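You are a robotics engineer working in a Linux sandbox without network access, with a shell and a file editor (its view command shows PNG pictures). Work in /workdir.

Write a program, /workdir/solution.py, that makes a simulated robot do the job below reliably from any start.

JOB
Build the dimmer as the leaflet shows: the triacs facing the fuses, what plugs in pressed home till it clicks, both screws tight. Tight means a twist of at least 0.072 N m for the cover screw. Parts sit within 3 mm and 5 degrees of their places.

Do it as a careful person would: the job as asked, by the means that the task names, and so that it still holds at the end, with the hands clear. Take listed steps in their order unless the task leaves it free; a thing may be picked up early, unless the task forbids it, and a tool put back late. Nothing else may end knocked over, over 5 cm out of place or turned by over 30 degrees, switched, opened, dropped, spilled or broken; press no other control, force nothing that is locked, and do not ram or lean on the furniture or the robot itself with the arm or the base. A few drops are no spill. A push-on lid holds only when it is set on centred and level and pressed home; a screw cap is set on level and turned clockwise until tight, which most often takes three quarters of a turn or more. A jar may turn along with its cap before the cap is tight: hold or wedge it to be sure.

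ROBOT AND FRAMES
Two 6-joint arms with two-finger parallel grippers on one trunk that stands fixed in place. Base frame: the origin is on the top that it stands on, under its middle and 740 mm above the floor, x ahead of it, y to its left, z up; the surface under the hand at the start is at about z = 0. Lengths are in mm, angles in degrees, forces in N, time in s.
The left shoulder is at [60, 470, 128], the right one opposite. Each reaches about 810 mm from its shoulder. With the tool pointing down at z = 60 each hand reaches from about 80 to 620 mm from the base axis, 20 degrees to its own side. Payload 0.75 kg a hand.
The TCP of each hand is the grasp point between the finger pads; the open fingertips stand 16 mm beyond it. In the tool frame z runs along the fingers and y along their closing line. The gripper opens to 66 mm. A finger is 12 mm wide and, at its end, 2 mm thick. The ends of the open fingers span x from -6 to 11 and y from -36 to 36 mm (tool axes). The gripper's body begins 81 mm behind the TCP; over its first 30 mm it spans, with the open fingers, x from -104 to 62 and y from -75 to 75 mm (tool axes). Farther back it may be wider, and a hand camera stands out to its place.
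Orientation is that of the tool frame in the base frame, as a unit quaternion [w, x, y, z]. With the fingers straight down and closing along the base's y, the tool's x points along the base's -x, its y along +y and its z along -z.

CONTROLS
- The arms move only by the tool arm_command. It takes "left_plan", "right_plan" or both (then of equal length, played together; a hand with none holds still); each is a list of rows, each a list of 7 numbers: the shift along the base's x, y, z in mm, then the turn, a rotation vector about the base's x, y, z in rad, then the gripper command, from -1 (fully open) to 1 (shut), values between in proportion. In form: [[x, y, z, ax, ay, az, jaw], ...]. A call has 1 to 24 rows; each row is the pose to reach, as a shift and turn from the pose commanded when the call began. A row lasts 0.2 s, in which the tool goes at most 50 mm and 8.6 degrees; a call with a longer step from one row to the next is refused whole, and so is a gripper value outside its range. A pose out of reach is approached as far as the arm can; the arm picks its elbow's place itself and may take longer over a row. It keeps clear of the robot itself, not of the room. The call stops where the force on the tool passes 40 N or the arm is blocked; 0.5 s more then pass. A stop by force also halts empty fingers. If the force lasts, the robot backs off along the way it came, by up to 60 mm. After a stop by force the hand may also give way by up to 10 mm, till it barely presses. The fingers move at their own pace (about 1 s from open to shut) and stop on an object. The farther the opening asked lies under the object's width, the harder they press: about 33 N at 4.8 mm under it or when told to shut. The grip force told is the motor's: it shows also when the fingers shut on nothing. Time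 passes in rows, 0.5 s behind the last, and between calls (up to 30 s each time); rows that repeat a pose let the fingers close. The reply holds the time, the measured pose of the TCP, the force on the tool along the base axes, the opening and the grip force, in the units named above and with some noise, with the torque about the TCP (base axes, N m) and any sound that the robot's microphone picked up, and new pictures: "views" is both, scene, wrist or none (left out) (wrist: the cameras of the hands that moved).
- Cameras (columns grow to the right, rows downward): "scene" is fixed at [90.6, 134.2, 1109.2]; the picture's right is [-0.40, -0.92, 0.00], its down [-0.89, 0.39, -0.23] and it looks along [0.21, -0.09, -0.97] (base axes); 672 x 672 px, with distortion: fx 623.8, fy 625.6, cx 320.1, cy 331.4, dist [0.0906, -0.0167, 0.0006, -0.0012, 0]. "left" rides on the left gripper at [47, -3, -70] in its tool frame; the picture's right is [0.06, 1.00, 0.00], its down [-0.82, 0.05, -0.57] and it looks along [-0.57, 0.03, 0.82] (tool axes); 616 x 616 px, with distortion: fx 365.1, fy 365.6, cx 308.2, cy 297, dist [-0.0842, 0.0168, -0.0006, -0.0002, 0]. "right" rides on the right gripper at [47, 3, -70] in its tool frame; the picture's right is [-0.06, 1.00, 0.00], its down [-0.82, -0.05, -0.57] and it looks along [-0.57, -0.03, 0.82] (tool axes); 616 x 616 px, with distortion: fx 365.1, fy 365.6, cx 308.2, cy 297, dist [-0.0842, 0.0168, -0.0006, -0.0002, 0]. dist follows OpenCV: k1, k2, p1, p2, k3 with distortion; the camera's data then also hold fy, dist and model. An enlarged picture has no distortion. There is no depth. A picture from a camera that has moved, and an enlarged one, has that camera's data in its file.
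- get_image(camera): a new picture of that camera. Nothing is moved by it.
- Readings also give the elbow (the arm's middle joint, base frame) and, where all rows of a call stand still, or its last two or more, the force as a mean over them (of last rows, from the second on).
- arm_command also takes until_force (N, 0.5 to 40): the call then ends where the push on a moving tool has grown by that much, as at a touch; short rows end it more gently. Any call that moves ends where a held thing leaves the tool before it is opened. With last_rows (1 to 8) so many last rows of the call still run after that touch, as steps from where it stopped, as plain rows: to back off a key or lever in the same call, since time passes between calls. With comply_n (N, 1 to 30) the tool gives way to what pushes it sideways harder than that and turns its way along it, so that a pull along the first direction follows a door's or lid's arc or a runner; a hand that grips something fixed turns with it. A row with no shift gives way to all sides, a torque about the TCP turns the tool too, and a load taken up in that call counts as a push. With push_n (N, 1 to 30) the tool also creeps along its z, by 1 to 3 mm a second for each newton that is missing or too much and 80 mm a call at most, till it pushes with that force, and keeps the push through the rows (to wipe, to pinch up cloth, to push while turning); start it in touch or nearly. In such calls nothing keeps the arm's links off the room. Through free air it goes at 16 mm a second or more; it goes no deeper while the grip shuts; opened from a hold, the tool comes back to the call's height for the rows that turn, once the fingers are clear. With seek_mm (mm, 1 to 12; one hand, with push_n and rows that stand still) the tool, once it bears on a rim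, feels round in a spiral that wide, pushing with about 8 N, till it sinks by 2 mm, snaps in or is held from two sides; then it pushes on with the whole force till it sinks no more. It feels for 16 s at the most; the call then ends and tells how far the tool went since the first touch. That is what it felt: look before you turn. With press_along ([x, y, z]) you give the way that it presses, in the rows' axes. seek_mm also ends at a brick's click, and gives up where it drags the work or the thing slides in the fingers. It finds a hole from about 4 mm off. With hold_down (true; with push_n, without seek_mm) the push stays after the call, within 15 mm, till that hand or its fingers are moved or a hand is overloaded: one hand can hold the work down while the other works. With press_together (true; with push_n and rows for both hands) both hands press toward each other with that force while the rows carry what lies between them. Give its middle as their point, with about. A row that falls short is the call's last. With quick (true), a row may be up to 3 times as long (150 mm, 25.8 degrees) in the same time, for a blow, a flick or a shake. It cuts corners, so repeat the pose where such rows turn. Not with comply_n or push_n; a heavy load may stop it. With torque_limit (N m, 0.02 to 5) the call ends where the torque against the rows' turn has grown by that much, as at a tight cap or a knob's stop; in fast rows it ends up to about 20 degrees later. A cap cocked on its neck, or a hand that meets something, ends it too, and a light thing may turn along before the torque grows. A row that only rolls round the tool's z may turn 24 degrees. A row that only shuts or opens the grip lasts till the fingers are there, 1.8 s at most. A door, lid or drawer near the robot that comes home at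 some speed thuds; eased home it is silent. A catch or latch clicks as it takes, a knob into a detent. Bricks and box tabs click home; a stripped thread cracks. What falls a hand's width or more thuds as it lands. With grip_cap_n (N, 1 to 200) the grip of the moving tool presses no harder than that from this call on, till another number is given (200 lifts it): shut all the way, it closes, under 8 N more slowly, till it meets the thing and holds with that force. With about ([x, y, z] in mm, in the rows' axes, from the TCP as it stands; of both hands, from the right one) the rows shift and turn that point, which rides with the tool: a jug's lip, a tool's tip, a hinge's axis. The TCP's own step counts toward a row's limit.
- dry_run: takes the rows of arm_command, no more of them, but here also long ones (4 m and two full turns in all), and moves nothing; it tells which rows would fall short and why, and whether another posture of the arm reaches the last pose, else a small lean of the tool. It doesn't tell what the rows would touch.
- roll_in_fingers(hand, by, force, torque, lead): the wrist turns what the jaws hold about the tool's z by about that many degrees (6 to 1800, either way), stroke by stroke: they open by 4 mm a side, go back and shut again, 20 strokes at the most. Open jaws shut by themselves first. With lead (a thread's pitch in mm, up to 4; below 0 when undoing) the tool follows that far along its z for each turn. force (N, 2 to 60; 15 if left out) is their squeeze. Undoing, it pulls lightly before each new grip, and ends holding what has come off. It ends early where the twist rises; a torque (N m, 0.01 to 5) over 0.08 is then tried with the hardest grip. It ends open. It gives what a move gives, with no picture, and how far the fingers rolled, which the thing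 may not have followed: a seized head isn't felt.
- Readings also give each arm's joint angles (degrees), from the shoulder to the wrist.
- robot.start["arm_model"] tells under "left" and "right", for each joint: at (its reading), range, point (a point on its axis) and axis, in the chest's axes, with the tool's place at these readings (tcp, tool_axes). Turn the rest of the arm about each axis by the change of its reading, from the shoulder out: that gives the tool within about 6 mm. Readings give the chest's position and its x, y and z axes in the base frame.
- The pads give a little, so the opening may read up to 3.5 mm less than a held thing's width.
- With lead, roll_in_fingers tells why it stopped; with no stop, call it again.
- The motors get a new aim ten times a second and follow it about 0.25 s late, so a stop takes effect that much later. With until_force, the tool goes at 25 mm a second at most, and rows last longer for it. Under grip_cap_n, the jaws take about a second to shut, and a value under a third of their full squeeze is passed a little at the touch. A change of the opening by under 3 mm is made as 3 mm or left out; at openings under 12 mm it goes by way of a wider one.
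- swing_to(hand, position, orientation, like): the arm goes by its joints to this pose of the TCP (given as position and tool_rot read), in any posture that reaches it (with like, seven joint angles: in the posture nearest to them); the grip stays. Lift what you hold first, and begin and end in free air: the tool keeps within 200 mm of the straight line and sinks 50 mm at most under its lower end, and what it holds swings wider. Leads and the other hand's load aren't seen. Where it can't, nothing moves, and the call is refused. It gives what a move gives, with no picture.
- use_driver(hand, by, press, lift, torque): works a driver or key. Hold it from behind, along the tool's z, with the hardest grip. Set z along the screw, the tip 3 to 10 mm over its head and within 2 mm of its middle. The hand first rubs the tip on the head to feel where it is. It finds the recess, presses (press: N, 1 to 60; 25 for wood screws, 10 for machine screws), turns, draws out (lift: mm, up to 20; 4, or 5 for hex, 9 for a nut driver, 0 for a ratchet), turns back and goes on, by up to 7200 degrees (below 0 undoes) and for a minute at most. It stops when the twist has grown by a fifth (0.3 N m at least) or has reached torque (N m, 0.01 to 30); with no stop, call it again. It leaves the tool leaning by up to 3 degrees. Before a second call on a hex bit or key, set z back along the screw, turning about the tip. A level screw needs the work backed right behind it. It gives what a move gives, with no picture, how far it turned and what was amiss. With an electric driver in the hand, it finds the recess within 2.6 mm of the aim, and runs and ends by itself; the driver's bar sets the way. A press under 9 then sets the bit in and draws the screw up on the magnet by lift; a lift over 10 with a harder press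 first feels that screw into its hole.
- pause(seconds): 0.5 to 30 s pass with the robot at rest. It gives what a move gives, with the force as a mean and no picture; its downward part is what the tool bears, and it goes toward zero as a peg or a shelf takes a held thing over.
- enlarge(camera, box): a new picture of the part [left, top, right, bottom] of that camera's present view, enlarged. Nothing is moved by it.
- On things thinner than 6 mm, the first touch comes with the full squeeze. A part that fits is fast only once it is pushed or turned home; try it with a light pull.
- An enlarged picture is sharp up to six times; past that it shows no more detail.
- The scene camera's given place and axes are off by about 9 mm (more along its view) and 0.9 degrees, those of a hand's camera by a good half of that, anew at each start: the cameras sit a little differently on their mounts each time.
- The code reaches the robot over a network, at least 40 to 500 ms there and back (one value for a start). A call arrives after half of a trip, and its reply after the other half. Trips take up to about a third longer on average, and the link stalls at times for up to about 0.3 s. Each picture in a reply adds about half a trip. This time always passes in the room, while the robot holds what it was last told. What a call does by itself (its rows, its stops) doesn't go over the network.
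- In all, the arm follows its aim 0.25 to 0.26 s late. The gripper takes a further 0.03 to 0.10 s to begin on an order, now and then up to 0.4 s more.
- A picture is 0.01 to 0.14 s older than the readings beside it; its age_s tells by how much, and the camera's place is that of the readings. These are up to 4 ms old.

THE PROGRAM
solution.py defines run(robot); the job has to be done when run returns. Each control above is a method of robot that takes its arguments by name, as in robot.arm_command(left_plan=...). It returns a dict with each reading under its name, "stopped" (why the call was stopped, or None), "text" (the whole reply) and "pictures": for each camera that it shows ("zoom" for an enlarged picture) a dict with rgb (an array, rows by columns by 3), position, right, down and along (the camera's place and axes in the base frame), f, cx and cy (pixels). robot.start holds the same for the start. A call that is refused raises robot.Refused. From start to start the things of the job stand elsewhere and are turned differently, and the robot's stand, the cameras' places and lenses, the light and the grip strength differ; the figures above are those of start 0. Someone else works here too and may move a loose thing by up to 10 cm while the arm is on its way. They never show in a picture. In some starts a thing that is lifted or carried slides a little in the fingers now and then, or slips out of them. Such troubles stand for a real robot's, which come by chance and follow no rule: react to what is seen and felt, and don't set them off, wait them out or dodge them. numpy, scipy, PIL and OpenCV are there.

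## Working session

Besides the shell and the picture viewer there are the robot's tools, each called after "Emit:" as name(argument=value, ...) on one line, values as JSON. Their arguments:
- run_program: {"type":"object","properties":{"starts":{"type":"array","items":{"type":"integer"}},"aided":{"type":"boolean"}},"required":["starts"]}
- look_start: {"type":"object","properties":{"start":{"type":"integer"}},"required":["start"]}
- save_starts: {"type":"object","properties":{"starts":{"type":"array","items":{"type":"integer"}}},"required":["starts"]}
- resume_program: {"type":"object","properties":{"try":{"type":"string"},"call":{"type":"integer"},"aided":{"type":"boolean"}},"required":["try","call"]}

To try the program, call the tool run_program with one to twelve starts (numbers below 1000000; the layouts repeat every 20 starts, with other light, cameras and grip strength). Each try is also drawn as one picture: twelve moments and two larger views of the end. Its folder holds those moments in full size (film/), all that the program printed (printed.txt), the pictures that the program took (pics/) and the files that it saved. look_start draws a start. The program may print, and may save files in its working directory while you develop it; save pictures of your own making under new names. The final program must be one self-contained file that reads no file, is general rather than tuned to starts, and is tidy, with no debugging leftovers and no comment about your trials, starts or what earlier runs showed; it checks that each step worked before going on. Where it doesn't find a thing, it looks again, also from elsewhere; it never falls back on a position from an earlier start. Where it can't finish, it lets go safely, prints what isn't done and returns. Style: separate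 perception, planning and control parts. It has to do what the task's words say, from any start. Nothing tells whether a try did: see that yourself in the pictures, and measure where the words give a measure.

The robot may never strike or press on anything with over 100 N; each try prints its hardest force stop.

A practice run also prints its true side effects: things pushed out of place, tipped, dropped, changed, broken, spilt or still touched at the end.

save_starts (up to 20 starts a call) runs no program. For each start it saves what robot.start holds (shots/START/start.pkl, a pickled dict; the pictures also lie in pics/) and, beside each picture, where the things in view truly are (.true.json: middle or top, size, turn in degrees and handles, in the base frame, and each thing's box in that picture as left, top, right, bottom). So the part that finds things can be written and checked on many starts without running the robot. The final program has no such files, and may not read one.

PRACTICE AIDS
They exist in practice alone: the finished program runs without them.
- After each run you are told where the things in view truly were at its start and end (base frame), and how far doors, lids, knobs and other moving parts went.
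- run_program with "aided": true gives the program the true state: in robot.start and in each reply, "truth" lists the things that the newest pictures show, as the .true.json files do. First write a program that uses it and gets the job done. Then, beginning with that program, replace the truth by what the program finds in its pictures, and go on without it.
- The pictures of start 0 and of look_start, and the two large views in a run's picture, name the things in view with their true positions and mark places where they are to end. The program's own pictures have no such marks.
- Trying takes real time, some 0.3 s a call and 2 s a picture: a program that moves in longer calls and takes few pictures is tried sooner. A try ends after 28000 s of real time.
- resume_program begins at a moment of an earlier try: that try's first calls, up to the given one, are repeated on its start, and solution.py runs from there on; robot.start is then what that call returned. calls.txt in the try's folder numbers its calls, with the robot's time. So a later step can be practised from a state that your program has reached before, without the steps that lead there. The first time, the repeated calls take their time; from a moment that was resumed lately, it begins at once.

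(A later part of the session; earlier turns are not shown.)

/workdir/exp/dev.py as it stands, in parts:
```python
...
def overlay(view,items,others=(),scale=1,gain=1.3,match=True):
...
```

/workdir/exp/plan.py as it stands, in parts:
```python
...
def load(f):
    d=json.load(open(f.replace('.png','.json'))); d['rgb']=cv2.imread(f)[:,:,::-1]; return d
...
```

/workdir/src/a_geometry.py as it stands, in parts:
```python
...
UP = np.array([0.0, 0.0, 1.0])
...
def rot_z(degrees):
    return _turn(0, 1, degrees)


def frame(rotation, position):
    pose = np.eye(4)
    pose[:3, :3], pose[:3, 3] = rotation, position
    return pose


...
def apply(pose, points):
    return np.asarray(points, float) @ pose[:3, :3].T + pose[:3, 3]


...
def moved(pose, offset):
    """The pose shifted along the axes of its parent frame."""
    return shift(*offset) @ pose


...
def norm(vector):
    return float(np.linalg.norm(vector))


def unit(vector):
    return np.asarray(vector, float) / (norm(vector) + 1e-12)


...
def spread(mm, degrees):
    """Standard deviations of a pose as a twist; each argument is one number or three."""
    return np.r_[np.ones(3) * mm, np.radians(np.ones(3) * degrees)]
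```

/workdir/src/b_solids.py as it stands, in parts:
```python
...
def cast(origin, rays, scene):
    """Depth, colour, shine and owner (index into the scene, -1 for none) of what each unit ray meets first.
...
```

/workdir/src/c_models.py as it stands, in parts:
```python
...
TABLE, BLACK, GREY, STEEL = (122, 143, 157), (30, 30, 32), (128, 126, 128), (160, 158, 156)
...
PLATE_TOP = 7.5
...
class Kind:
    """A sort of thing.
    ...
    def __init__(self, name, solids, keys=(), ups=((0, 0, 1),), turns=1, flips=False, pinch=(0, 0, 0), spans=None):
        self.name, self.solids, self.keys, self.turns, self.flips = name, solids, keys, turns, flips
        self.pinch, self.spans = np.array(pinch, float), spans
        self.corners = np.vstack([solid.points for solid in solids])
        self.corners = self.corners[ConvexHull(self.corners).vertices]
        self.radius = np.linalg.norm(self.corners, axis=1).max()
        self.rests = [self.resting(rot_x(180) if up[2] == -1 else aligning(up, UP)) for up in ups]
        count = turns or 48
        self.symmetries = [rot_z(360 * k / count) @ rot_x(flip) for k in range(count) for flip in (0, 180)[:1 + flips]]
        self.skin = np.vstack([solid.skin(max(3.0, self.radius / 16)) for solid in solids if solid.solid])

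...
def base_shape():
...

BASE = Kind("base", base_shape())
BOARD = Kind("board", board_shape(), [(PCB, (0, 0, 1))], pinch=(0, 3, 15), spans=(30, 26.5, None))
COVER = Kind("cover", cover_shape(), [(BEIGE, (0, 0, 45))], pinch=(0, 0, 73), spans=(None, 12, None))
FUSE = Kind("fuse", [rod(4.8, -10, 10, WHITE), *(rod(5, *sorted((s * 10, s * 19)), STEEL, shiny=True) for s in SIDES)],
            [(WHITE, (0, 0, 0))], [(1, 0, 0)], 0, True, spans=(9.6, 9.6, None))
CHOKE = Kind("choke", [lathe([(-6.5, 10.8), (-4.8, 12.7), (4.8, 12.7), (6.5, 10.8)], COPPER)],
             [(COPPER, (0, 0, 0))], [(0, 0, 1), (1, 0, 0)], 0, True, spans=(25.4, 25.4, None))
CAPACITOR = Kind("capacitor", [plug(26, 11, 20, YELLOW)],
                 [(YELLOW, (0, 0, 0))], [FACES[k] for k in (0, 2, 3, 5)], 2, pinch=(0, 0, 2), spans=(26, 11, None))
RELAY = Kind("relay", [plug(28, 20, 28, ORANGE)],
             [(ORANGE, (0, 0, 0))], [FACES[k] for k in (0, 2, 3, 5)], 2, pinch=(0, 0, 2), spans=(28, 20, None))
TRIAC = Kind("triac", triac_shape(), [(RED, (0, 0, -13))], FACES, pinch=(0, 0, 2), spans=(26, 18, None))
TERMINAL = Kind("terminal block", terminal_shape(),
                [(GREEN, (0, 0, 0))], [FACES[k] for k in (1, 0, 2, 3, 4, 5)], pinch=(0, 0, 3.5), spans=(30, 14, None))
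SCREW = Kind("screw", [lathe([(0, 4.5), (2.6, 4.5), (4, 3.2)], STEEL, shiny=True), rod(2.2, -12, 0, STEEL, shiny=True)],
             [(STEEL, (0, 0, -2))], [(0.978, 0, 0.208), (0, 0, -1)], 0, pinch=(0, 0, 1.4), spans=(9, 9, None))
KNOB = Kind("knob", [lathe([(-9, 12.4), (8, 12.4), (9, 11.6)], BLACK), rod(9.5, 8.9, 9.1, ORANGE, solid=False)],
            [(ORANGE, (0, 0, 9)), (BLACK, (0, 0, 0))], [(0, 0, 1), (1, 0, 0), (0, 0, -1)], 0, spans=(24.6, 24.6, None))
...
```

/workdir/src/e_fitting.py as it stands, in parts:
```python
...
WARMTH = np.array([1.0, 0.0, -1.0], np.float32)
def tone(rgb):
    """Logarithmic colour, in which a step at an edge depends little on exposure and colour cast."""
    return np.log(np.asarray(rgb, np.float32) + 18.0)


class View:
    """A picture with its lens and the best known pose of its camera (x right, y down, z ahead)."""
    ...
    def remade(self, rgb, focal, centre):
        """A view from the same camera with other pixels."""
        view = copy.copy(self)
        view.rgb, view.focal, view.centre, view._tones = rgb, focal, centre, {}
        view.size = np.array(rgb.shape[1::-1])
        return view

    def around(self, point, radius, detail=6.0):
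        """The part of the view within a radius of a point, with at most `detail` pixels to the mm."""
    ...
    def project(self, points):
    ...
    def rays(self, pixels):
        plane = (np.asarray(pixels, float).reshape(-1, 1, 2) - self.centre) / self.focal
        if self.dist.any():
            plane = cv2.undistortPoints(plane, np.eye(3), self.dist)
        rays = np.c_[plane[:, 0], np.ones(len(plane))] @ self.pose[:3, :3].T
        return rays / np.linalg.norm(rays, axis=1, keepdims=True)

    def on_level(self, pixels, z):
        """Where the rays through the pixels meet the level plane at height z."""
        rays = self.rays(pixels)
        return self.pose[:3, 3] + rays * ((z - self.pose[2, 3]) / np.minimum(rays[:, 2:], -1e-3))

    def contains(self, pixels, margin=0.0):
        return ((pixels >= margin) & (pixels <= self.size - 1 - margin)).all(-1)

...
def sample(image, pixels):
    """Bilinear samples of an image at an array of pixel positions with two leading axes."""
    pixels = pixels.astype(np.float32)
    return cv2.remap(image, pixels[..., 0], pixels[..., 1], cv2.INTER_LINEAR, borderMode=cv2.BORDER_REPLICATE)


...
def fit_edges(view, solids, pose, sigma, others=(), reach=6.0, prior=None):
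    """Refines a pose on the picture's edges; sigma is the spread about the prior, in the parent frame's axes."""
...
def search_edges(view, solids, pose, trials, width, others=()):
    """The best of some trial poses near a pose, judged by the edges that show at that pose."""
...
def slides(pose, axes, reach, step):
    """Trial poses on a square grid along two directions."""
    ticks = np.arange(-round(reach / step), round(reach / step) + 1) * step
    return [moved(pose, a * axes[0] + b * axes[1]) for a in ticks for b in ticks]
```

Emit:
run_program(starts=[1,2,3,8,12,13,14,18])

```text
start 1: the program ran to its end; ended at 13 s after 16 calls; force stops 0; side effects: none; picture: runs/012_start1/film.png
truly, at the start (base frame, mm): dimmer board middle [496.0, -35.0, 31.0], turned -100.0 degrees; ring choke middle [362.0, 445.0, 7.0], turned 19.0 degrees; ring choke middle [199.0, 325.0, 7.0], turned -94.0 degrees; dimmer cover middle [471.0, 459.0, 41.0], turned -93.0 degrees; cartridge fuse middle [194.0, 506.0, 11.0], turned -90.0 degrees; triac module middle [195.0, 418.0, 9.0], turned -17.0 degrees; yellow capacitor middle [293.0, -78.0, 6.0], turned -26.0 degrees; terminal block middle [273.0, 24.0, 7.0], turned 66.0 degrees; black knob middle [192.0, 196.0, 9.0], turned -23.0 degrees; cover screw middle [383.0, 75.0, 3.0], turned 28.0 degrees; cartridge fuse middle [238.0, 506.0, 11.0], turned -90.0 degrees; triac module middle [192.0, 266.0, 9.0], turned -40.0 degrees; yellow capacitor middle [68.0, -76.0, 6.0], turned 10.0 degrees; terminal block middle [226.0, 100.0, 7.0], turned -112.0 degrees; black knob middle [373.0, -8.0, 9.0], turned -11.0 degrees; cover screw middle [467.0, 306.0, 3.0], turned 156.0 degrees
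truly, at the end (base frame, mm): dimmer board middle [496.0, -35.0, 31.0], turned -100.0 degrees; ring choke middle [362.0, 445.0, 7.0], turned 19.0 degrees; ring choke middle [199.0, 325.0, 7.0], turned -94.0 degrees; dimmer cover middle [471.0, 459.0, 41.0], turned -93.0 degrees; cartridge fuse middle [194.0, 506.0, 11.0], turned -90.0 degrees; triac module middle [195.0, 418.0, 9.0], turned -17.0 degrees; yellow capacitor middle [293.0, -78.0, 6.0], turned -26.0 degrees; terminal block middle [273.0, 24.0, 7.0], turned 66.0 degrees; black knob middle [192.0, 196.0, 9.0], turned -23.0 degrees; cover screw middle [383.0, 75.0, 3.0], turned 28.0 degrees; cartridge fuse middle [238.0, 506.0, 11.0], turned -90.0 degrees; triac module middle [192.0, 266.0, 9.0], turned -40.0 degrees; yellow capacitor middle [68.0, -76.0, 6.0], turned 10.0 degrees; terminal block middle [226.0, 100.0, 7.0], turned -112.0 degrees; black knob middle [373.0, -8.0, 9.0], turned -11.0 degrees; cover screw middle [467.0, 306.0, 3.0], turned 156.0 degrees
right [-15.83356321 -12.34981463  96.71452279   1.05801339  96.3669818
  -0.66243776] [-1.50000000e+01 -1.28894494e+01  9.79216543e+01  6.17734603e-32
  9.49677951e+01 -1.22585691e-15] 4.2
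left [100.54820653 -12.72645553  98.07190943  -0.27658314  95.16971515
   0.54643847] [ 1.00000000e+02 -1.28894494e+01  9.79216543e+01  3.07421652e-32
  9.49677951e+01  2.49162575e-16] 8.9
dict_keys(['stopped', 'text', 'taken', 'pictures'])
{'stopped': None, 'text': "left hand would fall short: row 1 (row 1: the arm would meet the robot's body; short by 47.0 mm and 0.0 degrees; no clear posture reaches the last pose from here)", 'left hand would fall short': "row 1 (row 1: the arm would meet the robot's body; short by 47.0 mm and 0.0 degrees; no clear posture reaches the last pose from here)", 'pictures': {}}

start 2: the program ran to its end; ended at 14 s after 17 calls; force stops 0; side effects: none; picture: runs/012_start2/film.png
truly, at the start (base frame, mm): dimmer board middle [476.0, -68.0, 31.0], turned -104.0 degrees; ring choke middle [373.0, 377.0, 7.0], turned -168.0 degrees; ring choke middle [389.0, 462.0, 7.0], turned 20.0 degrees; dimmer cover middle [495.0, 397.0, 41.0], turned -90.0 degrees; cartridge fuse middle [190.0, 463.0, 11.0], turned -125.0 degrees; triac module middle [157.0, 138.0, 9.0], turned 73.0 degrees; yellow capacitor middle [176.0, 43.0, 6.0], turned -86.0 degrees; terminal block middle [226.0, 154.0, 7.0], turned -49.0 degrees; black knob middle [338.0, -20.0, 9.0], turned 170.0 degrees; cover screw middle [301.0, -10.0, 3.0], turned 30.0 degrees; cartridge fuse middle [226.0, 438.0, 11.0], turned -125.0 degrees; triac module middle [240.0, 26.0, 9.0], turned -113.0 degrees; yellow capacitor middle [196.0, 221.0, 6.0], turned 4.0 degrees; terminal block middle [224.0, 94.0, 7.0], turned 31.0 degrees; black knob middle [151.0, -96.0, 9.0], turned 164.0 degrees; cover screw middle [369.0, 303.0, 3.0], turned -147.0 degrees
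truly, at the end (base frame, mm): dimmer board middle [476.0, -68.0, 31.0], turned -104.0 degrees; ring choke middle [373.0, 377.0, 7.0], turned -168.0 degrees; ring choke middle [389.0, 462.0, 7.0], turned 20.0 degrees; dimmer cover middle [495.0, 397.0, 41.0], turned -90.0 degrees; cartridge fuse middle [190.0, 463.0, 11.0], turned -125.0 degrees; triac module middle [157.0, 138.0, 9.0], turned 73.0 degrees; yellow capacitor middle [176.0, 43.0, 6.0], turned -86.0 degrees; terminal block middle [226.0, 154.0, 7.0], turned -49.0 degrees; black knob middle [338.0, -20.0, 9.0], turned 170.0 degrees; cover screw middle [301.0, -10.0, 3.0], turned 30.0 degrees; cartridge fuse middle [226.0, 438.0, 11.0], turned -125.0 degrees; triac module middle [240.0, 26.0, 9.0], turned -113.0 degrees; yellow capacitor middle [196.0, 221.0, 6.0], turned 4.0 degrees; terminal block middle [224.0, 94.0, 7.0], turned 31.0 degrees; black knob middle [151.0, -96.0, 9.0], turned 164.0 degrees; cover screw middle [369.0, 303.0, 3.0], turned -147.0 degrees
right [-1.44478861e+01 -1.23509063e+01  9.81648847e+01  4.36524766e-02
  9.47684917e+01  3.73889652e-01] [-1.50000000e+01 -1.28894494e+01  9.79216543e+01  6.17734603e-32
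  9.49677951e+01 -1.22585691e-15] 2.1
left [100.03360884 -12.27348162  98.18615585  -0.17759399  94.83536463
   0.20315572] [ 1.00000000e+02 -1.28894494e+01  9.79216543e+01  3.07421652e-32
  9.49677951e+01  2.49162575e-16] 7.8
dict_keys(['stopped', 'text', 'taken', 'pictures'])
{'stopped': None, 'text': "left hand would fall short: row 1 (row 1: the arm would meet the robot's body; short by 49.0 mm and 0.0 degrees; no clear posture reaches the last pose from here)", 'left hand would fall short': "row 1 (row 1: the arm would meet the robot's body; short by 49.0 mm and 0.0 degrees; no clear posture reaches the last pose from here)", 'pictures': {}}

start 3: the program ran to its end; ended at 13 s after 16 calls; force stops 0; side effects: none; picture: runs/012_start3/film.png
truly, at the start (base frame, mm): dimmer board middle [433.0, 9.0, 31.0], turned -180.0 degrees; ring choke middle [226.0, 225.0, 7.0], turned 87.0 degrees; ring choke middle [266.0, 361.0, 7.0], turned -111.0 degrees; dimmer cover middle [495.0, 447.0, 41.0], turned -90.0 degrees; cartridge fuse middle [285.0, 494.0, 11.0], turned -69.0 degrees; triac module middle [329.0, 433.0, 9.0], turned -58.0 degrees; yellow capacitor middle [238.0, 306.0, 6.0], turned 85.0 degrees; terminal block middle [143.0, 153.0, 7.0], turned -36.0 degrees; black knob middle [120.0, 49.0, 9.0], turned -82.0 degrees; cover screw middle [200.0, 163.0, 3.0], turned 167.0 degrees; cartridge fuse middle [326.0, 510.0, 11.0], turned -69.0 degrees; triac module middle [268.0, 425.0, 9.0], turned -147.0 degrees; yellow capacitor middle [270.0, 6.0, 6.0], turned -47.0 degrees; terminal block middle [351.0, -111.0, 7.0], turned 24.0 degrees; black knob middle [217.0, 115.0, 9.0], turned 84.0 degrees; cover screw middle [514.0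, -144.0, 3.0], turned -41.0 degrees
truly, at the end (base frame, mm): dimmer board middle [433.0, 9.0, 31.0], turned -180.0 degrees; ring choke middle [226.0, 225.0, 7.0], turned 87.0 degrees; ring choke middle [266.0, 361.0, 7.0], turned -111.0 degrees; dimmer cover middle [495.0, 447.0, 41.0], turned -90.0 degrees; cartridge fuse middle [285.0, 494.0, 11.0], turned -69.0 degrees; triac module middle [329.0, 433.0, 9.0], turned -58.0 degrees; yellow capacitor middle [238.0, 306.0, 6.0], turned 85.0 degrees; terminal block middle [143.0, 153.0, 7.0], turned -36.0 degrees; black knob middle [120.0, 49.0, 9.0], turned -82.0 degrees; cover screw middle [200.0, 163.0, 3.0], turned 167.0 degrees; cartridge fuse middle [326.0, 510.0, 11.0], turned -69.0 degrees; triac module middle [268.0, 425.0, 9.0], turned -147.0 degrees; yellow capacitor middle [270.0, 6.0, 6.0], turned -47.0 degrees; terminal block middle [351.0, -111.0, 7.0], turned 24.0 degrees; black knob middle [217.0, 115.0, 9.0], turned 84.0 degrees; cover screw middle [514.0, -144.0, 3.0], turned -41.0 degrees
right [-15.94512059 -12.69851712  96.51198862   0.76520184  96.53019661
  -0.79986868] [-1.50000000e+01 -1.28894494e+01  9.79216543e+01  6.17734603e-32
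  9.49677951e+01 -1.22585691e-15] 4.4
left [100.49343507 -13.03587735  98.16069357  -0.38156868  95.15633009
   0.55571358] [ 1.00000000e+02 -1.28894494e+01  9.79216543e+01  3.07421652e-32
  9.49677951e+01  2.49162575e-16] 10.0
dict_keys(['stopped', 'text', 'taken', 'pictures'])
{'stopped': None, 'text': "left hand would fall short: row 1 (row 1: the arm would meet the robot's body; short by 49.0 mm and 0.0 degrees; no clear posture reaches the last pose from here)", 'left hand would fall short': "row 1 (row 1: the arm would meet the robot's body; short by 49.0 mm and 0.0 degrees; no clear posture reaches the last pose from here)", 'pictures': {}}

start 8: the program ran to its end; ended at 9 s after 16 calls; force stops 0; side effects: none; picture: runs/012_start8/film.png
truly, at the start (base frame, mm): dimmer board middle [490.0, -33.0, 31.0], turned -80.0 degrees; ring choke middle [293.0, 419.0, 7.0], turned -27.0 degrees; ring choke middle [243.0, 347.0, 7.0], turned -150.0 degrees; dimmer cover middle [495.0, 462.0, 41.0], turned -97.0 degrees; cartridge fuse middle [299.0, 494.0, 11.0], turned -77.0 degrees; triac module middle [128.0, 274.0, 9.0], turned -95.0 degrees; yellow capacitor middle [273.0, 0.0, 6.0], turned -44.0 degrees; terminal block middle [306.0, -60.0, 7.0], turned -141.0 degrees; black knob middle [379.0, -74.0, 9.0], turned 20.0 degrees; cover screw middle [182.0, 263.0, 3.0], turned -161.0 degrees; cartridge fuse middle [341.0, 504.0, 11.0], turned -77.0 degrees; triac module middle [193.0, 213.0, 9.0], turned -141.0 degrees; yellow capacitor middle [376.0, 33.0, 6.0], turned 74.0 degrees; terminal block middle [160.0, 140.0, 7.0], turned 160.0 degrees; black knob middle [206.0, 31.0, 9.0], turned 111.0 degrees; cover screw middle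 [248.0, 114.0, 3.0], turned 53.0 degrees
truly, at the end (base frame, mm): dimmer board middle [490.0, -33.0, 31.0], turned -80.0 degrees; ring choke middle [293.0, 419.0, 7.0], turned -27.0 degrees; ring choke middle [243.0, 347.0, 7.0], turned -150.0 degrees; dimmer cover middle [495.0, 462.0, 41.0], turned -97.0 degrees; cartridge fuse middle [299.0, 494.0, 11.0], turned -77.0 degrees; triac module middle [128.0, 274.0, 9.0], turned -95.0 degrees; yellow capacitor middle [273.0, 0.0, 6.0], turned -44.0 degrees; terminal block middle [306.0, -60.0, 7.0], turned -141.0 degrees; black knob middle [379.0, -74.0, 9.0], turned 20.0 degrees; cover screw middle [182.0, 263.0, 3.0], turned -161.0 degrees; cartridge fuse middle [341.0, 504.0, 11.0], turned -77.0 degrees; triac module middle [193.0, 213.0, 9.0], turned -141.0 degrees; yellow capacitor middle [376.0, 33.0, 6.0], turned 74.0 degrees; terminal block middle [160.0, 140.0, 7.0], turned 160.0 degrees; black knob middle [206.0, 31.0, 9.0], turned 111.0 degrees; cover screw middle [248.0, 114.0, 3.0], turned 53.0 degrees
right [-1.48233370e+01 -1.25372764e+01  9.83471318e+01 -7.41624957e-02
  9.47581035e+01 -1.07543109e-02] [-1.50000000e+01 -1.28894494e+01  9.79216543e+01  6.17734603e-32
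  9.49677951e+01 -1.22585691e-15] 1.8
left [ 1.00221961e+02 -1.30567637e+01  9.83341490e+01 -2.94783711e-01
  9.50743798e+01  5.72975902e-02] [ 1.00000000e+02 -1.28894494e+01  9.79216543e+01  3.07421652e-32
  9.49677951e+01  2.49162575e-16] 6.0
dict_keys(['stopped', 'text', 'taken', 'pictures'])
{'stopped': None, 'text': "left hand would fall short: row 1 (row 1: the arm would meet the robot's body; short by 46.0 mm and 0.0 degrees; no clear posture reaches the last pose from here)", 'left hand would fall short': "row 1 (row 1: the arm would meet the robot's body; short by 46.0 mm and 0.0 degrees; no clear posture reaches the last pose from here)", 'pictures': {}}

start 12: the program ran to its end; ended at 9 s after 12 calls; force stops 0; side effects: none; picture: runs/012_start12/film.png
truly, at the start (base frame, mm): dimmer board middle [436.0, 6.0, 31.0], turned -11.0 degrees; ring choke middle [372.0, 397.0, 7.0], turned -148.0 degrees; ring choke middle [192.0, 232.0, 7.0], turned 120.0 degrees; dimmer cover middle [491.0, 453.0, 41.0], turned -88.0 degrees; cartridge fuse middle [173.0, 454.0, 11.0], turned -79.0 degrees; triac module middle [136.0, 194.0, 9.0], turned -61.0 degrees; yellow capacitor middle [136.0, 72.0, 6.0], turned -8.0 degrees; terminal block middle [84.0, 94.0, 7.0], turned -27.0 degrees; black knob middle [179.0, -129.0, 9.0], turned 118.0 degrees; cover screw middle [287.0, 382.0, 3.0], turned -169.0 degrees; cartridge fuse middle [217.0, 463.0, 11.0], turned -79.0 degrees; triac module middle [196.0, 298.0, 9.0], turned -180.0 degrees; yellow capacitor middle [229.0, 98.0, 6.0], turned 151.0 degrees; terminal block middle [243.0, 47.0, 7.0], turned -79.0 degrees; black knob middle [305.0, 56.0, 9.0], turned 168.0 degrees; cover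 screw middle [487.0, 128.0, 3.0], turned 33.0 degrees
truly, at the end (base frame, mm): dimmer board middle [436.0, 6.0, 31.0], turned -11.0 degrees; ring choke middle [372.0, 397.0, 7.0], turned -148.0 degrees; ring choke middle [192.0, 232.0, 7.0], turned 120.0 degrees; dimmer cover middle [491.0, 453.0, 41.0], turned -88.0 degrees; cartridge fuse middle [173.0, 454.0, 11.0], turned -79.0 degrees; triac module middle [136.0, 194.0, 9.0], turned -61.0 degrees; yellow capacitor middle [136.0, 72.0, 6.0], turned -8.0 degrees; terminal block middle [84.0, 94.0, 7.0], turned -27.0 degrees; black knob middle [179.0, -129.0, 9.0], turned 118.0 degrees; cover screw middle [287.0, 382.0, 3.0], turned -169.0 degrees; cartridge fuse middle [217.0, 463.0, 11.0], turned -79.0 degrees; triac module middle [196.0, 298.0, 9.0], turned -180.0 degrees; yellow capacitor middle [229.0, 98.0, 6.0], turned 151.0 degrees; terminal block middle [243.0, 47.0, 7.0], turned -79.0 degrees; black knob middle [305.0, 56.0, 9.0], turned 168.0 degrees; cover screw middle [487.0, 128.0, 3.0], turned 33.0 degrees
right [-1.47787123e+01 -1.23661595e+01  9.80648465e+01 -7.31561082e-02
  9.48693284e+01  1.47387397e-01] [-1.50000000e+01 -1.28894494e+01  9.79216543e+01  6.17734603e-32
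  9.49677951e+01 -1.22585691e-15] 1.8
left [100.1685372  -12.67885514  97.98593754  -0.22095037  94.95689203
   0.17186822] [ 1.00000000e+02 -1.28894494e+01  9.79216543e+01  3.07421652e-32
  9.49677951e+01  2.49162575e-16] 6.4
dict_keys(['stopped', 'text', 'taken', 'pictures'])
{'stopped': None, 'text': "left hand would fall short: row 1 (row 1: the arm would meet the robot's body; short by 46.0 mm and 0.0 degrees; no clear posture reaches the last pose from here)", 'left hand would fall short': "row 1 (row 1: the arm would meet the robot's body; short by 46.0 mm and 0.0 degrees; no clear posture reaches the last pose from here)", 'pictures': {}}

start 13: the program ran to its end; ended at 11 s after 14 calls; force stops 0; side effects: none; picture: runs/012_start13/film.png
truly, at the start (base frame, mm): dimmer board middle [490.0, -3.0, 31.0], turned -98.0 degrees; ring choke middle [232.0, 60.0, 7.0], turned -173.0 degrees; ring choke middle [260.0, 407.0, 7.0], turned -12.0 degrees; dimmer cover middle [495.0, 459.0, 41.0], turned -90.0 degrees; cartridge fuse middle [270.0, 502.0, 11.0], turned -125.0 degrees; triac module middle [332.0, 557.0, 9.0], turned 89.0 degrees; yellow capacitor middle [88.0, -29.0, 6.0], turned -129.0 degrees; terminal block middle [270.0, -37.0, 7.0], turned -86.0 degrees; black knob middle [323.0, 24.0, 9.0], turned 138.0 degrees; cover screw middle [237.0, 111.0, 3.0], turned 158.0 degrees; cartridge fuse middle [306.0, 477.0, 11.0], turned -125.0 degrees; triac module middle [388.0, 427.0, 9.0], turned 180.0 degrees; yellow capacitor middle [474.0, 130.0, 6.0], turned 172.0 degrees; terminal block middle [299.0, -88.0, 7.0], turned 173.0 degrees; black knob middle [78.0, 122.0, 9.0], turned 105.0 degrees; cover screw middle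 [235.0, 368.0, 3.0], turned 133.0 degrees
truly, at the end (base frame, mm): dimmer board middle [490.0, -3.0, 31.0], turned -98.0 degrees; ring choke middle [232.0, 60.0, 7.0], turned -173.0 degrees; ring choke middle [260.0, 407.0, 7.0], turned -12.0 degrees; dimmer cover middle [495.0, 459.0, 41.0], turned -90.0 degrees; cartridge fuse middle [270.0, 502.0, 11.0], turned -125.0 degrees; triac module middle [332.0, 557.0, 9.0], turned 89.0 degrees; yellow capacitor middle [88.0, -29.0, 6.0], turned -129.0 degrees; terminal block middle [270.0, -37.0, 7.0], turned -86.0 degrees; black knob middle [323.0, 24.0, 9.0], turned 138.0 degrees; cover screw middle [237.0, 111.0, 3.0], turned 158.0 degrees; cartridge fuse middle [306.0, 477.0, 11.0], turned -125.0 degrees; triac module middle [388.0, 427.0, 9.0], turned 180.0 degrees; yellow capacitor middle [474.0, 130.0, 6.0], turned 172.0 degrees; terminal block middle [299.0, -88.0, 7.0], turned 173.0 degrees; black knob middle [78.0, 122.0, 9.0], turned 105.0 degrees; cover screw middle [235.0, 368.0, 3.0], turned 133.0 degrees
right [-15.13985912 -12.48266926  98.37151603   0.13503873  94.82301023
  -0.31097317] [-1.50000000e+01 -1.28894494e+01  9.79216543e+01  6.17734603e-32
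  9.49677951e+01 -1.22585691e-15] 1.9
left [ 99.94909661 -13.09949156  98.33713802  -0.29694045  95.11271296
  -0.30386045] [ 1.00000000e+02 -1.28894494e+01  9.79216543e+01  3.07421652e-32
  9.49677951e+01  2.49162575e-16] 6.4
dict_keys(['stopped', 'text', 'taken', 'pictures'])
{'stopped': None, 'text': "left hand would fall short: row 1 (row 1: the arm would meet the robot's body; short by 47.0 mm and 0.0 degrees; no clear posture reaches the last pose from here)", 'left hand would fall short': "row 1 (row 1: the arm would meet the robot's body; short by 47.0 mm and 0.0 degrees; no clear posture reaches the last pose from here)", 'pictures': {}}

start 14: the program ran to its end; ended at 16 s after 18 calls; force stops 0; side effects: none; picture: runs/012_start14/film.png
truly, at the start (base frame, mm): dimmer board middle [468.0, -46.0, 31.0], turned -88.0 degrees; ring choke middle [219.0, 509.0, 7.0], turned -179.0 degrees; ring choke middle [98.0, 291.0, 7.0], turned -13.0 degrees; dimmer cover middle [449.0, 515.0, 41.0], turned 99.0 degrees; cartridge fuse middle [238.0, 423.0, 11.0], turned -67.0 degrees; triac module middle [482.0, 366.0, 9.0], turned -15.0 degrees; yellow capacitor middle [234.0, -118.0, 6.0], turned -1.0 degrees; terminal block middle [94.0, -4.0, 7.0], turned -118.0 degrees; black knob middle [251.0, 5.0, 9.0], turned -174.0 degrees; cover screw middle [424.0, 368.0, 3.0], turned 82.0 degrees; cartridge fuse middle [279.0, 440.0, 11.0], turned -67.0 degrees; triac module middle [155.0, 213.0, 9.0], turned 44.0 degrees; yellow capacitor middle [183.0, 13.0, 6.0], turned -149.0 degrees; terminal block middle [207.0, 289.0, 7.0], turned -128.0 degrees; black knob middle [104.0, 102.0, 9.0], turned -118.0 degrees; orange relay middle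 [253.0, 362.0, 10.0], turned -178.0 degrees
truly, at the end (base frame, mm): dimmer board middle [468.0, -46.0, 31.0], turned -88.0 degrees; ring choke middle [219.0, 509.0, 7.0], turned -179.0 degrees; ring choke middle [98.0, 291.0, 7.0], turned -13.0 degrees; dimmer cover middle [449.0, 515.0, 41.0], turned 99.0 degrees; cartridge fuse middle [238.0, 423.0, 11.0], turned -67.0 degrees; triac module middle [482.0, 366.0, 9.0], turned -15.0 degrees; yellow capacitor middle [234.0, -118.0, 6.0], turned -1.0 degrees; terminal block middle [94.0, -4.0, 7.0], turned -118.0 degrees; black knob middle [251.0, 5.0, 9.0], turned -174.0 degrees; cover screw middle [424.0, 368.0, 3.0], turned 82.0 degrees; cartridge fuse middle [279.0, 440.0, 11.0], turned -67.0 degrees; triac module middle [155.0, 213.0, 9.0], turned 44.0 degrees; yellow capacitor middle [183.0, 13.0, 6.0], turned -149.0 degrees; terminal block middle [207.0, 289.0, 7.0], turned -128.0 degrees; black knob middle [104.0, 102.0, 9.0], turned -118.0 degrees; cover screw middle [484.0, 91.0, 3.0], turned 31.0 degrees
right [-15.80605866 -13.13252454  97.22318293   1.0421153   95.944563
  -0.7664983 ] [-1.50000000e+01 -1.28894494e+01  9.79216543e+01  6.17734603e-32
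  9.49677951e+01 -1.22585691e-15] 4.3
left [100.11431972 -12.28720581  97.81834149  -0.41240257  95.31979498
   0.26249471] [ 1.00000000e+02 -1.28894494e+01  9.79216543e+01  3.07421652e-32
  9.49677951e+01  2.49162575e-16] 9.9
dict_keys(['stopped', 'text', 'taken', 'pictures'])
{'stopped': None, 'text': "left hand would fall short: row 1 (row 1: the arm would meet the robot's body; short by 46.0 mm and 0.0 degrees; no clear posture reaches the last pose from here)", 'left hand would fall short': "row 1 (row 1: the arm would meet the robot's body; short by 46.0 mm and 0.0 degrees; no clear posture reaches the last pose from here)", 'pictures': {}}

start 18: the program ran to its end; ended at 13 s after 14 calls; force stops 0; side effects: none; picture: runs/012_start18/film.png
truly, at the start (base frame, mm): dimmer board middle [503.0, -1.0, 31.0], turned -88.0 degrees; ring choke middle [228.0, 280.0, 7.0], turned 126.0 degrees; ring choke middle [273.0, 369.0, 7.0], turned 144.0 degrees; dimmer cover middle [469.0, 456.0, 41.0], turned -71.0 degrees; cartridge fuse middle [263.0, 468.0, 11.0], turned -87.0 degrees; triac module middle [191.0, 214.0, 9.0], turned -58.0 degrees; yellow capacitor middle [205.0, 8.0, 6.0], turned 150.0 degrees; terminal block middle [277.0, -108.0, 7.0], turned 109.0 degrees; black knob middle [132.0, 203.0, 9.0], turned -8.0 degrees; cover screw middle [367.0, 53.0, 3.0], turned 139.0 degrees; cartridge fuse middle [307.0, 471.0, 11.0], turned -87.0 degrees; triac module middle [122.0, 277.0, 9.0], turned -80.0 degrees; yellow capacitor middle [344.0, -12.0, 6.0], turned 113.0 degrees; terminal block middle [121.0, -9.0, 7.0], turned -30.0 degrees; black knob middle [252.0, 69.0, 9.0], turned 139.0 degrees; cover screw middle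 [293.0, 70.0, 3.0], turned 154.0 degrees
truly, at the end (base frame, mm): dimmer board middle [503.0, -1.0, 31.0], turned -88.0 degrees; ring choke middle [228.0, 280.0, 7.0], turned 126.0 degrees; ring choke middle [273.0, 369.0, 7.0], turned 144.0 degrees; dimmer cover middle [469.0, 456.0, 41.0], turned -71.0 degrees; cartridge fuse middle [263.0, 468.0, 11.0], turned -87.0 degrees; triac module middle [191.0, 214.0, 9.0], turned -58.0 degrees; yellow capacitor middle [205.0, 8.0, 6.0], turned 150.0 degrees; terminal block middle [277.0, -108.0, 7.0], turned 109.0 degrees; black knob middle [132.0, 203.0, 9.0], turned -8.0 degrees; cover screw middle [367.0, 53.0, 3.0], turned 139.0 degrees; cartridge fuse middle [307.0, 471.0, 11.0], turned -87.0 degrees; triac module middle [122.0, 277.0, 9.0], turned -80.0 degrees; yellow capacitor middle [344.0, -12.0, 6.0], turned 113.0 degrees; terminal block middle [121.0, -9.0, 7.0], turned -30.0 degrees; black knob middle [252.0, 69.0, 9.0], turned 139.0 degrees; cover screw middle [293.0, 70.0, 3.0], turned 154.0 degrees
right [-15.37392267 -12.44534647  96.76506792   0.89773643  95.91737161
  -0.1090789 ] [-1.50000000e+01 -1.28894494e+01  9.79216543e+01  6.17734603e-32
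  9.49677951e+01 -1.22585691e-15] 4.0
left [100.23796486 -13.30562942  98.59265602  -0.23557398  94.81607949
   0.31403701] [ 1.00000000e+02 -1.28894494e+01  9.79216543e+01  3.07421652e-32
  9.49677951e+01  2.49162575e-16] 8.7
dict_keys(['stopped', 'text', 'taken', 'pictures'])
{'stopped': None, 'text': "left hand would fall short: row 1 (row 1: the arm would meet the robot's body; short by 49.0 mm and 0.0 degrees; no clear posture reaches the last pose from here)", 'left hand would fall short': "row 1 (row 1: the arm would meet the robot's body; short by 49.0 mm and 0.0 degrees; no clear posture reaches the last pose from here)", 'pictures': {}}
```

```bash
cd /workdir && cat >> exp/dev.py <<'E'
def loadplan(f):
    d=pickle.load(open(f,'rb')); v=View.__new__(View); v.rgb=cv2.imdecode(d['rgb'],1); v.focal,v.centre,v.pose,v.dist,v._tones=d['focal'],d['centre'],d['pose'],np.zeros(5),{}; v.size=np.array(v.rgb.shape[1::-1]); return v
def grid(ims,out,cols,scale=1):
    ims=[cv2.resize(i,None,fx=scale,fy=scale,interpolation=cv2.INTER_AREA) for i in ims]
    while len(ims)%cols: ims.append(np.zeros_like(ims[0]))
    cv2.imwrite(out,np.vstack([np.hstack(ims[i:i+cols]) for i in range(0,len(ims),cols)]))
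def truth(s): return json.load(open(f'/workdir/shots/{s%20}/pics/000_scene.true.json'))['things']
E
cat > /tmp/t.py <<'E'
from dev import *
grid([loadplan(f).rgb[:,:,::-1] for f in sorted(glob.glob('runs/012_*/plan.pkl'))],'/tmp/a.png',3,0.33)
E
./py /tmp/t.py
```

```text
(no output)
```

View /tmp/a.png

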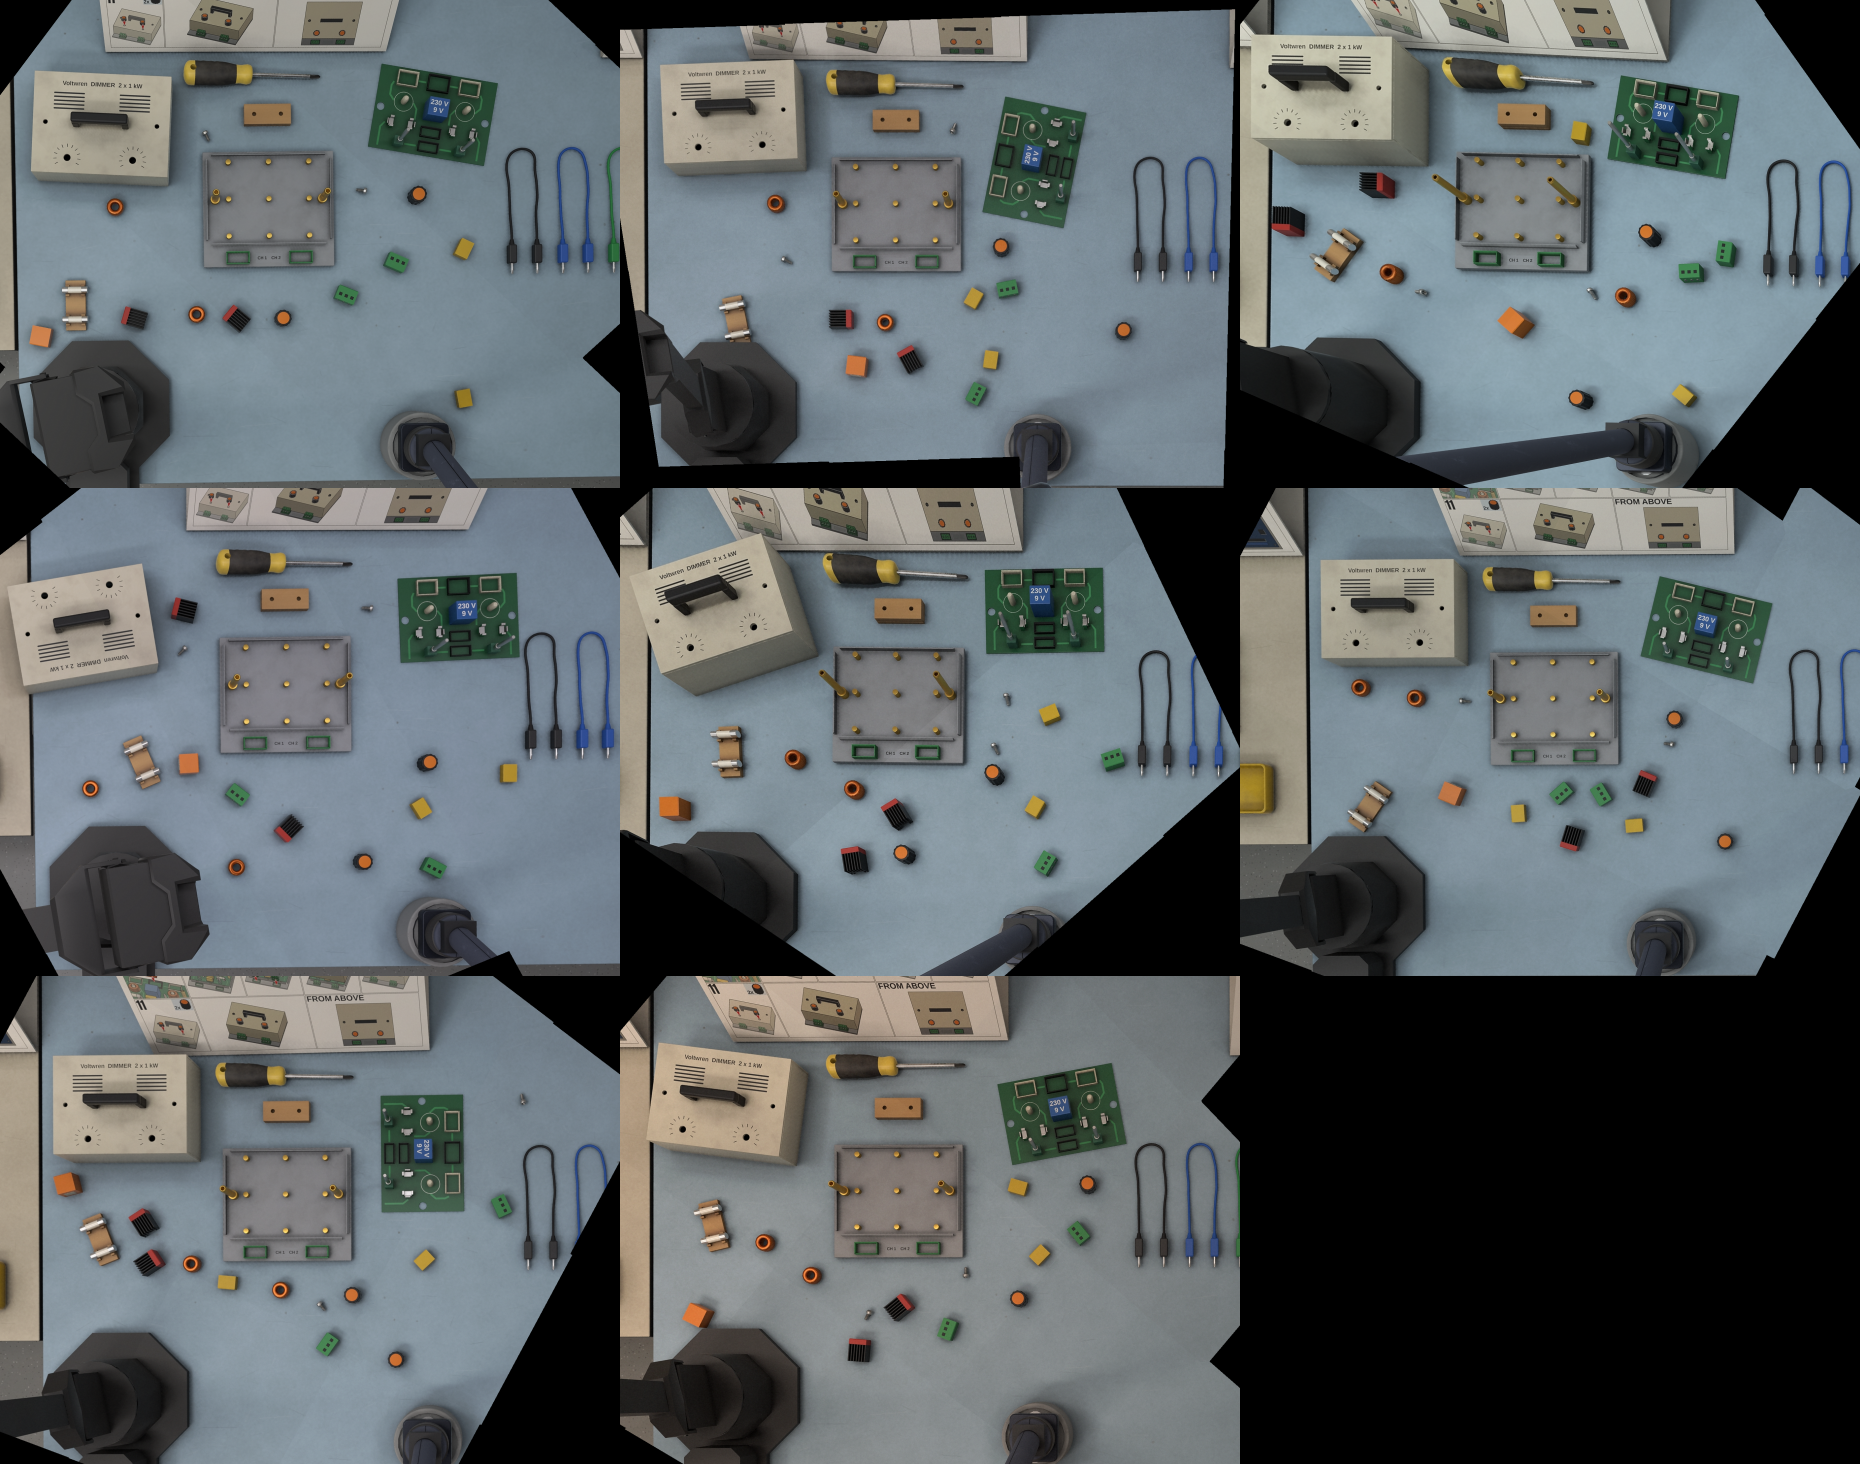

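```bash
cd /workdir && cat >> src/f_finding.py <<'E'
def balanced(view):
    """The view with its colour cast and uneven light taken out, judged by the table top."""
    shrink = min(1.0, 0.25 / view.scale(view.on_level(view.size / 2, 0.0)[0]))
    tones = tone(cv2.resize(view.rgb, None, fx=shrink, fy=shrink, interpolation=cv2.INTER_AREA))
    light, hue = tones.mean(2), np.dstack([tones @ WARMTH, tones @ (-0.5, 1.0, -0.5)])
    plausible = (light > 4.1) & (np.abs(hue - (-0.22, 0.02)) < (0.2, 0.07)).all(2)
    if plausible.mean() < 0.03:
        return view
    edges = [np.arange(-0.45, 0.0, 0.01), np.arange(-0.06, 0.1, 0.01)]
    votes = cv2.GaussianBlur(np.histogram2d(*hue[plausible].T, edges)[0], (0, 0), 2.0)
    usual = np.array([edge[k] for edge, k in zip(edges, np.unravel_index(votes.argmax(), votes.shape))])
    expected, table = usual, np.median(tones[plausible], axis=0)
    for _ in range(4):
        bare = (plausible & (np.abs(hue - expected) < (0.05, 0.03)).all(2) & (light > table.mean(-1) - 0.25))
        weight = cv2.GaussianBlur(bare.astype(np.float32), (0, 0), 12)[..., None] + 1e-3
        table = (cv2.GaussianBlur(tones * bare[..., None], (0, 0), 12) + 1e-3 * table) / weight
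        expected = np.dstack([table @ WARMTH, table @ (-0.5, 1.0, -0.5)])
    gain = cv2.resize(np.float32(TABLE / (np.exp(table) - 18.0)), view.size)
    return view.remade(cv2.multiply(view.rgb, gain, dtype=cv2.CV_8U), view.focal, view.centre)


def mismatch(rgb, colour, dimmest=0.45, brightest=1.35):
    """How unlike a colour the pixels are, allowing for light and shade."""
    colour = np.asarray(colour, np.float32)
    gain = np.clip(rgb.sum(-1, dtype=np.float32) / colour.sum(-1), dimmest, brightest)
    return np.linalg.norm(tone(rgb) - tone(colour * gain[..., None]), axis=-1)


def shows(rgb, colour, shiny=False):
    """Which pixels of a balanced picture show this colour rather than the table."""
    dark = np.sum(colour, axis=-1) < 110
    unlike = mismatch(rgb, colour, np.where(dark, 0.0, np.where(shiny, 0.25, 0.5)), np.where(dark | shiny, 2.0, 1.5))
    return unlike < np.minimum(0.3, mismatch(rgb, TABLE, 0.35))


def coverage(view, kind, pose, others):
    """How well a thing's colours fill its outline at a pose and stay within it (0 to 1)."""
    pixels = view.project(apply(pose, kind.corners))
    low, high = pixels.min(0), pixels.max(0)
    grid = np.stack(np.meshgrid(*np.linspace(low - (high - low) / 6, high + (high - low) / 6, 40).T), -1)
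    _, colour, shiny, owner = cast(view.pose[:3, 3], view.rays(grid), [(kind.solids, pose), *others])
    seen, framed = sample(view.rgb, grid).reshape(-1, 3), view.contains(grid).ravel()
    own, bare = (owner == 0) & framed, (owner < 0) & framed
    spilt = np.any([shows(seen[bare], key) for key, _ in kind.keys], axis=0).sum()
    filled = shows(seen[own], colour[own], shiny[own]).sum()
    return filled / max(own.sum() + spilt / 2, 200)


def colour_spots(view, colour, size, level, limit):
    """Points at a level where the picture has a patch of a colour and of about a size, the clearest first."""
    small = view.around(view.on_level(view.size / 2, level)[0], 1e4, 7.0 / size)
    mask = shows(small.rgb, colour).astype(np.float32)
    patch = cv2.GaussianBlur(mask, (0, 0), 3.0) - 0.8 * cv2.GaussianBlur(mask, (0, 0), 8.0)
    rows, columns = np.nonzero((patch > 0.1) & (patch == cv2.dilate(patch, np.ones((9, 9)))))
    order = np.argsort(-patch[rows, columns])[:limit]
    return small.on_level(np.c_[columns, rows][order], level) if len(order) else []


RESTING = spread((6, 6, 1.5), (0.6, 0.6, 10))


def swung(poses, angles):
    return [frame(rot_z(angle)[:3, :3] @ pose[:3, :3], pose[:3, 3]) for pose in poses for angle in angles]


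def track(view, kind, guess, others, reach, swing=6.0, sigma=RESTING, drop=0.0):
    """Measures a resting thing that is within `reach` mm of a guess (and `drop` mm in height)."""
    view = view.around(guess[:3, 3], kind.radius + reach)
    pose, step, scale = guess, reach / 4, view.scale(guess[:3, 3])
    if kind.turns == 0 and abs(guess[2, 2]) > 0.9:
        swing, sigma = 0.0, np.r_[sigma[:5], 1e-3]
    while True:
        trials = swung(slides(pose, np.eye(3), 4 * step, step), np.unique(np.linspace(-swing, swing, 5)))
        trials = [moved(trial, height * UP) for trial in trials for height in np.unique(np.linspace(-drop, drop, 3))]
        pose, _ = search_edges(view, kind.solids, pose, trials, max(1.5, 0.8 * step * scale), others)
        if step * scale < 3.0:
            return fit_edges(view, kind.solids, pose, sigma, others, 4.0)
        step, swing, drop = step / 3, swing / 2, drop / 2


def recognise(view, kind, rest, key_point, spot, others):
    """The likeliest pose of a thing that lies in a given way with its key colour at a spot, and its score."""
    step = max(1.5, kind.radius / 16)
    view = view.around(spot, 2 * kind.radius, 3.0 / step)
    upright = abs(rest[2, 2]) > 0.9
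    period = 360 // kind.turns if upright and kind.turns else 1 if upright else 180 if kind.flips else 360
    rated = []
    for yaw in range(0, period, 30):
        poses = [moved(pose, (spot - apply(pose, key_point)) * (1, 1, 0))
                 for pose in swung([rest], (yaw - 10, yaw, yaw + 10))]
        trials = [trial for pose in poses for trial in slides(pose, np.eye(3), 3 * step, step)]
        pose, score = search_edges(view, kind.solids, poses[1], trials, 2.2, others)
        rated.append((score * coverage(view, kind, pose, others), pose))
    best = (0.0, rest)
    for score, pose in sorted(rated, key=lambda pair: -pair[0])[:3]:
        if score > 0.1:
            fit = track(view, kind, pose, others, 2 * step)
            best = max(best, (math.sqrt(fit.quality) * coverage(view, kind, fit.pose, others), fit.pose),
                       key=lambda pair: pair[0])
    return best


def detect(view, kind, others, wanted, usual=True, level=0.0):
    """Scores and poses of what may be things of a kind in a balanced view, at spots for which `wanted` holds."""
    found = []
    for colour, key_point in kind.keys[:1 if usual else None]:
        rests = [moved(rest, level * UP) for rest in kind.rests[:1 if usual else None]]
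        for spot in colour_spots(view, colour, kind.patch, apply(rests[0], key_point)[2], 14):
            if wanted(spot):
                found.append(max((recognise(view, kind, rest, key_point, spot, others) for rest in rests),
                                 key=lambda pair: pair[0]))
    return sorted(found, key=lambda pair: -pair[0])


E
python3 - <<'E'
s=open('/workdir/src/c_models.py').read()
s=s.replace('''        self.rests = [''','''        self.patch = 0.3 * float(np.median(np.ptp(self.corners, axis=0))) + 0.2 * self.radius
        self.rests = [''')
s=s.replace('BASE = Kind("base", base_shape())','BASE = Kind("base", base_shape(), [(GREY, (0, -14, PLATE_TOP))])')
open('/workdir/src/c_models.py','w').write(s)
E
cat > exp/t_detect.py <<'E'
from dev import *
import time
names={'dimmer board':BOARD,'ring choke':CHOKE,'dimmer cover':COVER,'cartridge fuse':FUSE,'triac module':TRIAC,'yellow capacitor':CAPACITOR,'terminal block':TERMINAL,'black knob':KNOB,'cover screw':SCREW,'orange relay':RELAY}
ims=[]
for f in sorted(glob.glob(sys.argv[1])):
    s=int(f.split('start')[1].split('/')[0]); t0=time.time(); v=balanced(loadplan(f)); th=truth(s); others=[]; out=[]; items=[]
    for k,n in[(BASE,1),(BOARD,1),(COVER,1),(TRIAC,2),(TERMINAL,2),(KNOB,2),(CAPACITOR,2),(RELAY,1),(CHOKE,2),(FUSE,2),(SCREW,2)]:
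        wanted=lambda p:(p[:2]>(0,-250)).all() and (p[:2]<(640,600)).all() and (cast(v.pose[:3,3],unit(p-v.pose[:3,3])[None],others)[3][0]<0)
        F=detect(v,k,others,wanted); G=[]
        for sc,p in F:
            if all(norm(p[:3,3]-q[:3,3])>8 for _,q in G): G.append((sc,p))
        tp=[np.array(t['centre'][:2]) for t in th if names.get(t['name']) is k]
        out.append(k.name[:4]+' '+' '.join('%d%s'%(100*sc,'*' if any(norm(p[:2,3]-c)<32 for c in tp) else '') for sc,p in G[:n+1]))
        others+=[(k.solids,p) for sc,p in G[:n]]
    print(s,'%.0fs'%(time.time()-t0),' | '.join(out))
    ims.append(overlay(v,others,gain=1)[150:1400,:1700])
grid(ims[:4],'/tmp/a.png',2,0.55)
E
./py exp/t_detect.py 'runs/012_*/plan.pkl'
```

```text
1 8s base 83 40 | boar 82 36 | cove 66* 0 | tria 69* | term 88 82* | knob 73 62* 19 | capa 80 73 22 | rela 0 | chok 49* 39* 0 | fuse 58 54 37 | scre 63* 61 48
12 9s base 80 43 | boar 75* 0 | cove 60* 19 | tria 63* 63* | term 79* 75* | knob 59* 55* 18 | capa 76* 75* 24 | rela 65 0 | chok 38* 38* 0 | fuse 51 | scre 64* 51 47
13 9s base 75 20 | boar 78* 0 | cove 32 30 | tria 85* 47* | term 44* 44* 43* | knob 84* 79* 0 | capa 86* 79* 51 | rela 80 16 | chok 68* 60* | fuse 36* 34* 25 | scre 61 61 59*
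14 9s base 80 38 | boar 77 32 | cove 62* 0 | tria 88* 68* | term 78* 41 41* | knob 74 68* 17 | capa 85 77 21 | rela 66* 0 | chok 47* 44* 0 | fuse 51 47 33 | scre 62* 59 50
18 9s base 72 27 | boar 82* 0 | cove 42 39* | tria 87* 75* | term 92* 88* | knob 78* 72* 0 | capa 86* 77* 60 | rela 82 0 | chok 63* 59* 0 | fuse 35* 34* 33* | scre 47 47
2 9s base 76 38 | boar 32* 0 | cove 61* 43 | tria 75* 74* | term 80* 79* 29 | knob 57* 48* 0 | capa 70* 66* 42 | rela 48 0 | chok 35* 18* 0 | fuse 54 50 32 | scre 62* 58 49
3 12s base 79 41 | boar 0 | cove 60* 42 | tria 73* 67* | term 83* 74* 42 | knob 58* 56* 0 | capa 78* 62* 41 | rela 62 0 | chok 35* 33* 0 | fuse 46 42 20 | scre 69* 65 61
8 9s base 75 33 | boar 36* 35* | cove 25 0 | tria 67* | term 86* 77* 41 | knob 53* 52* 12 | capa 73* 70* 31 | rela 72 0 | chok 40* 34* 0 | fuse 20* 20* | scre 56 48 38
```

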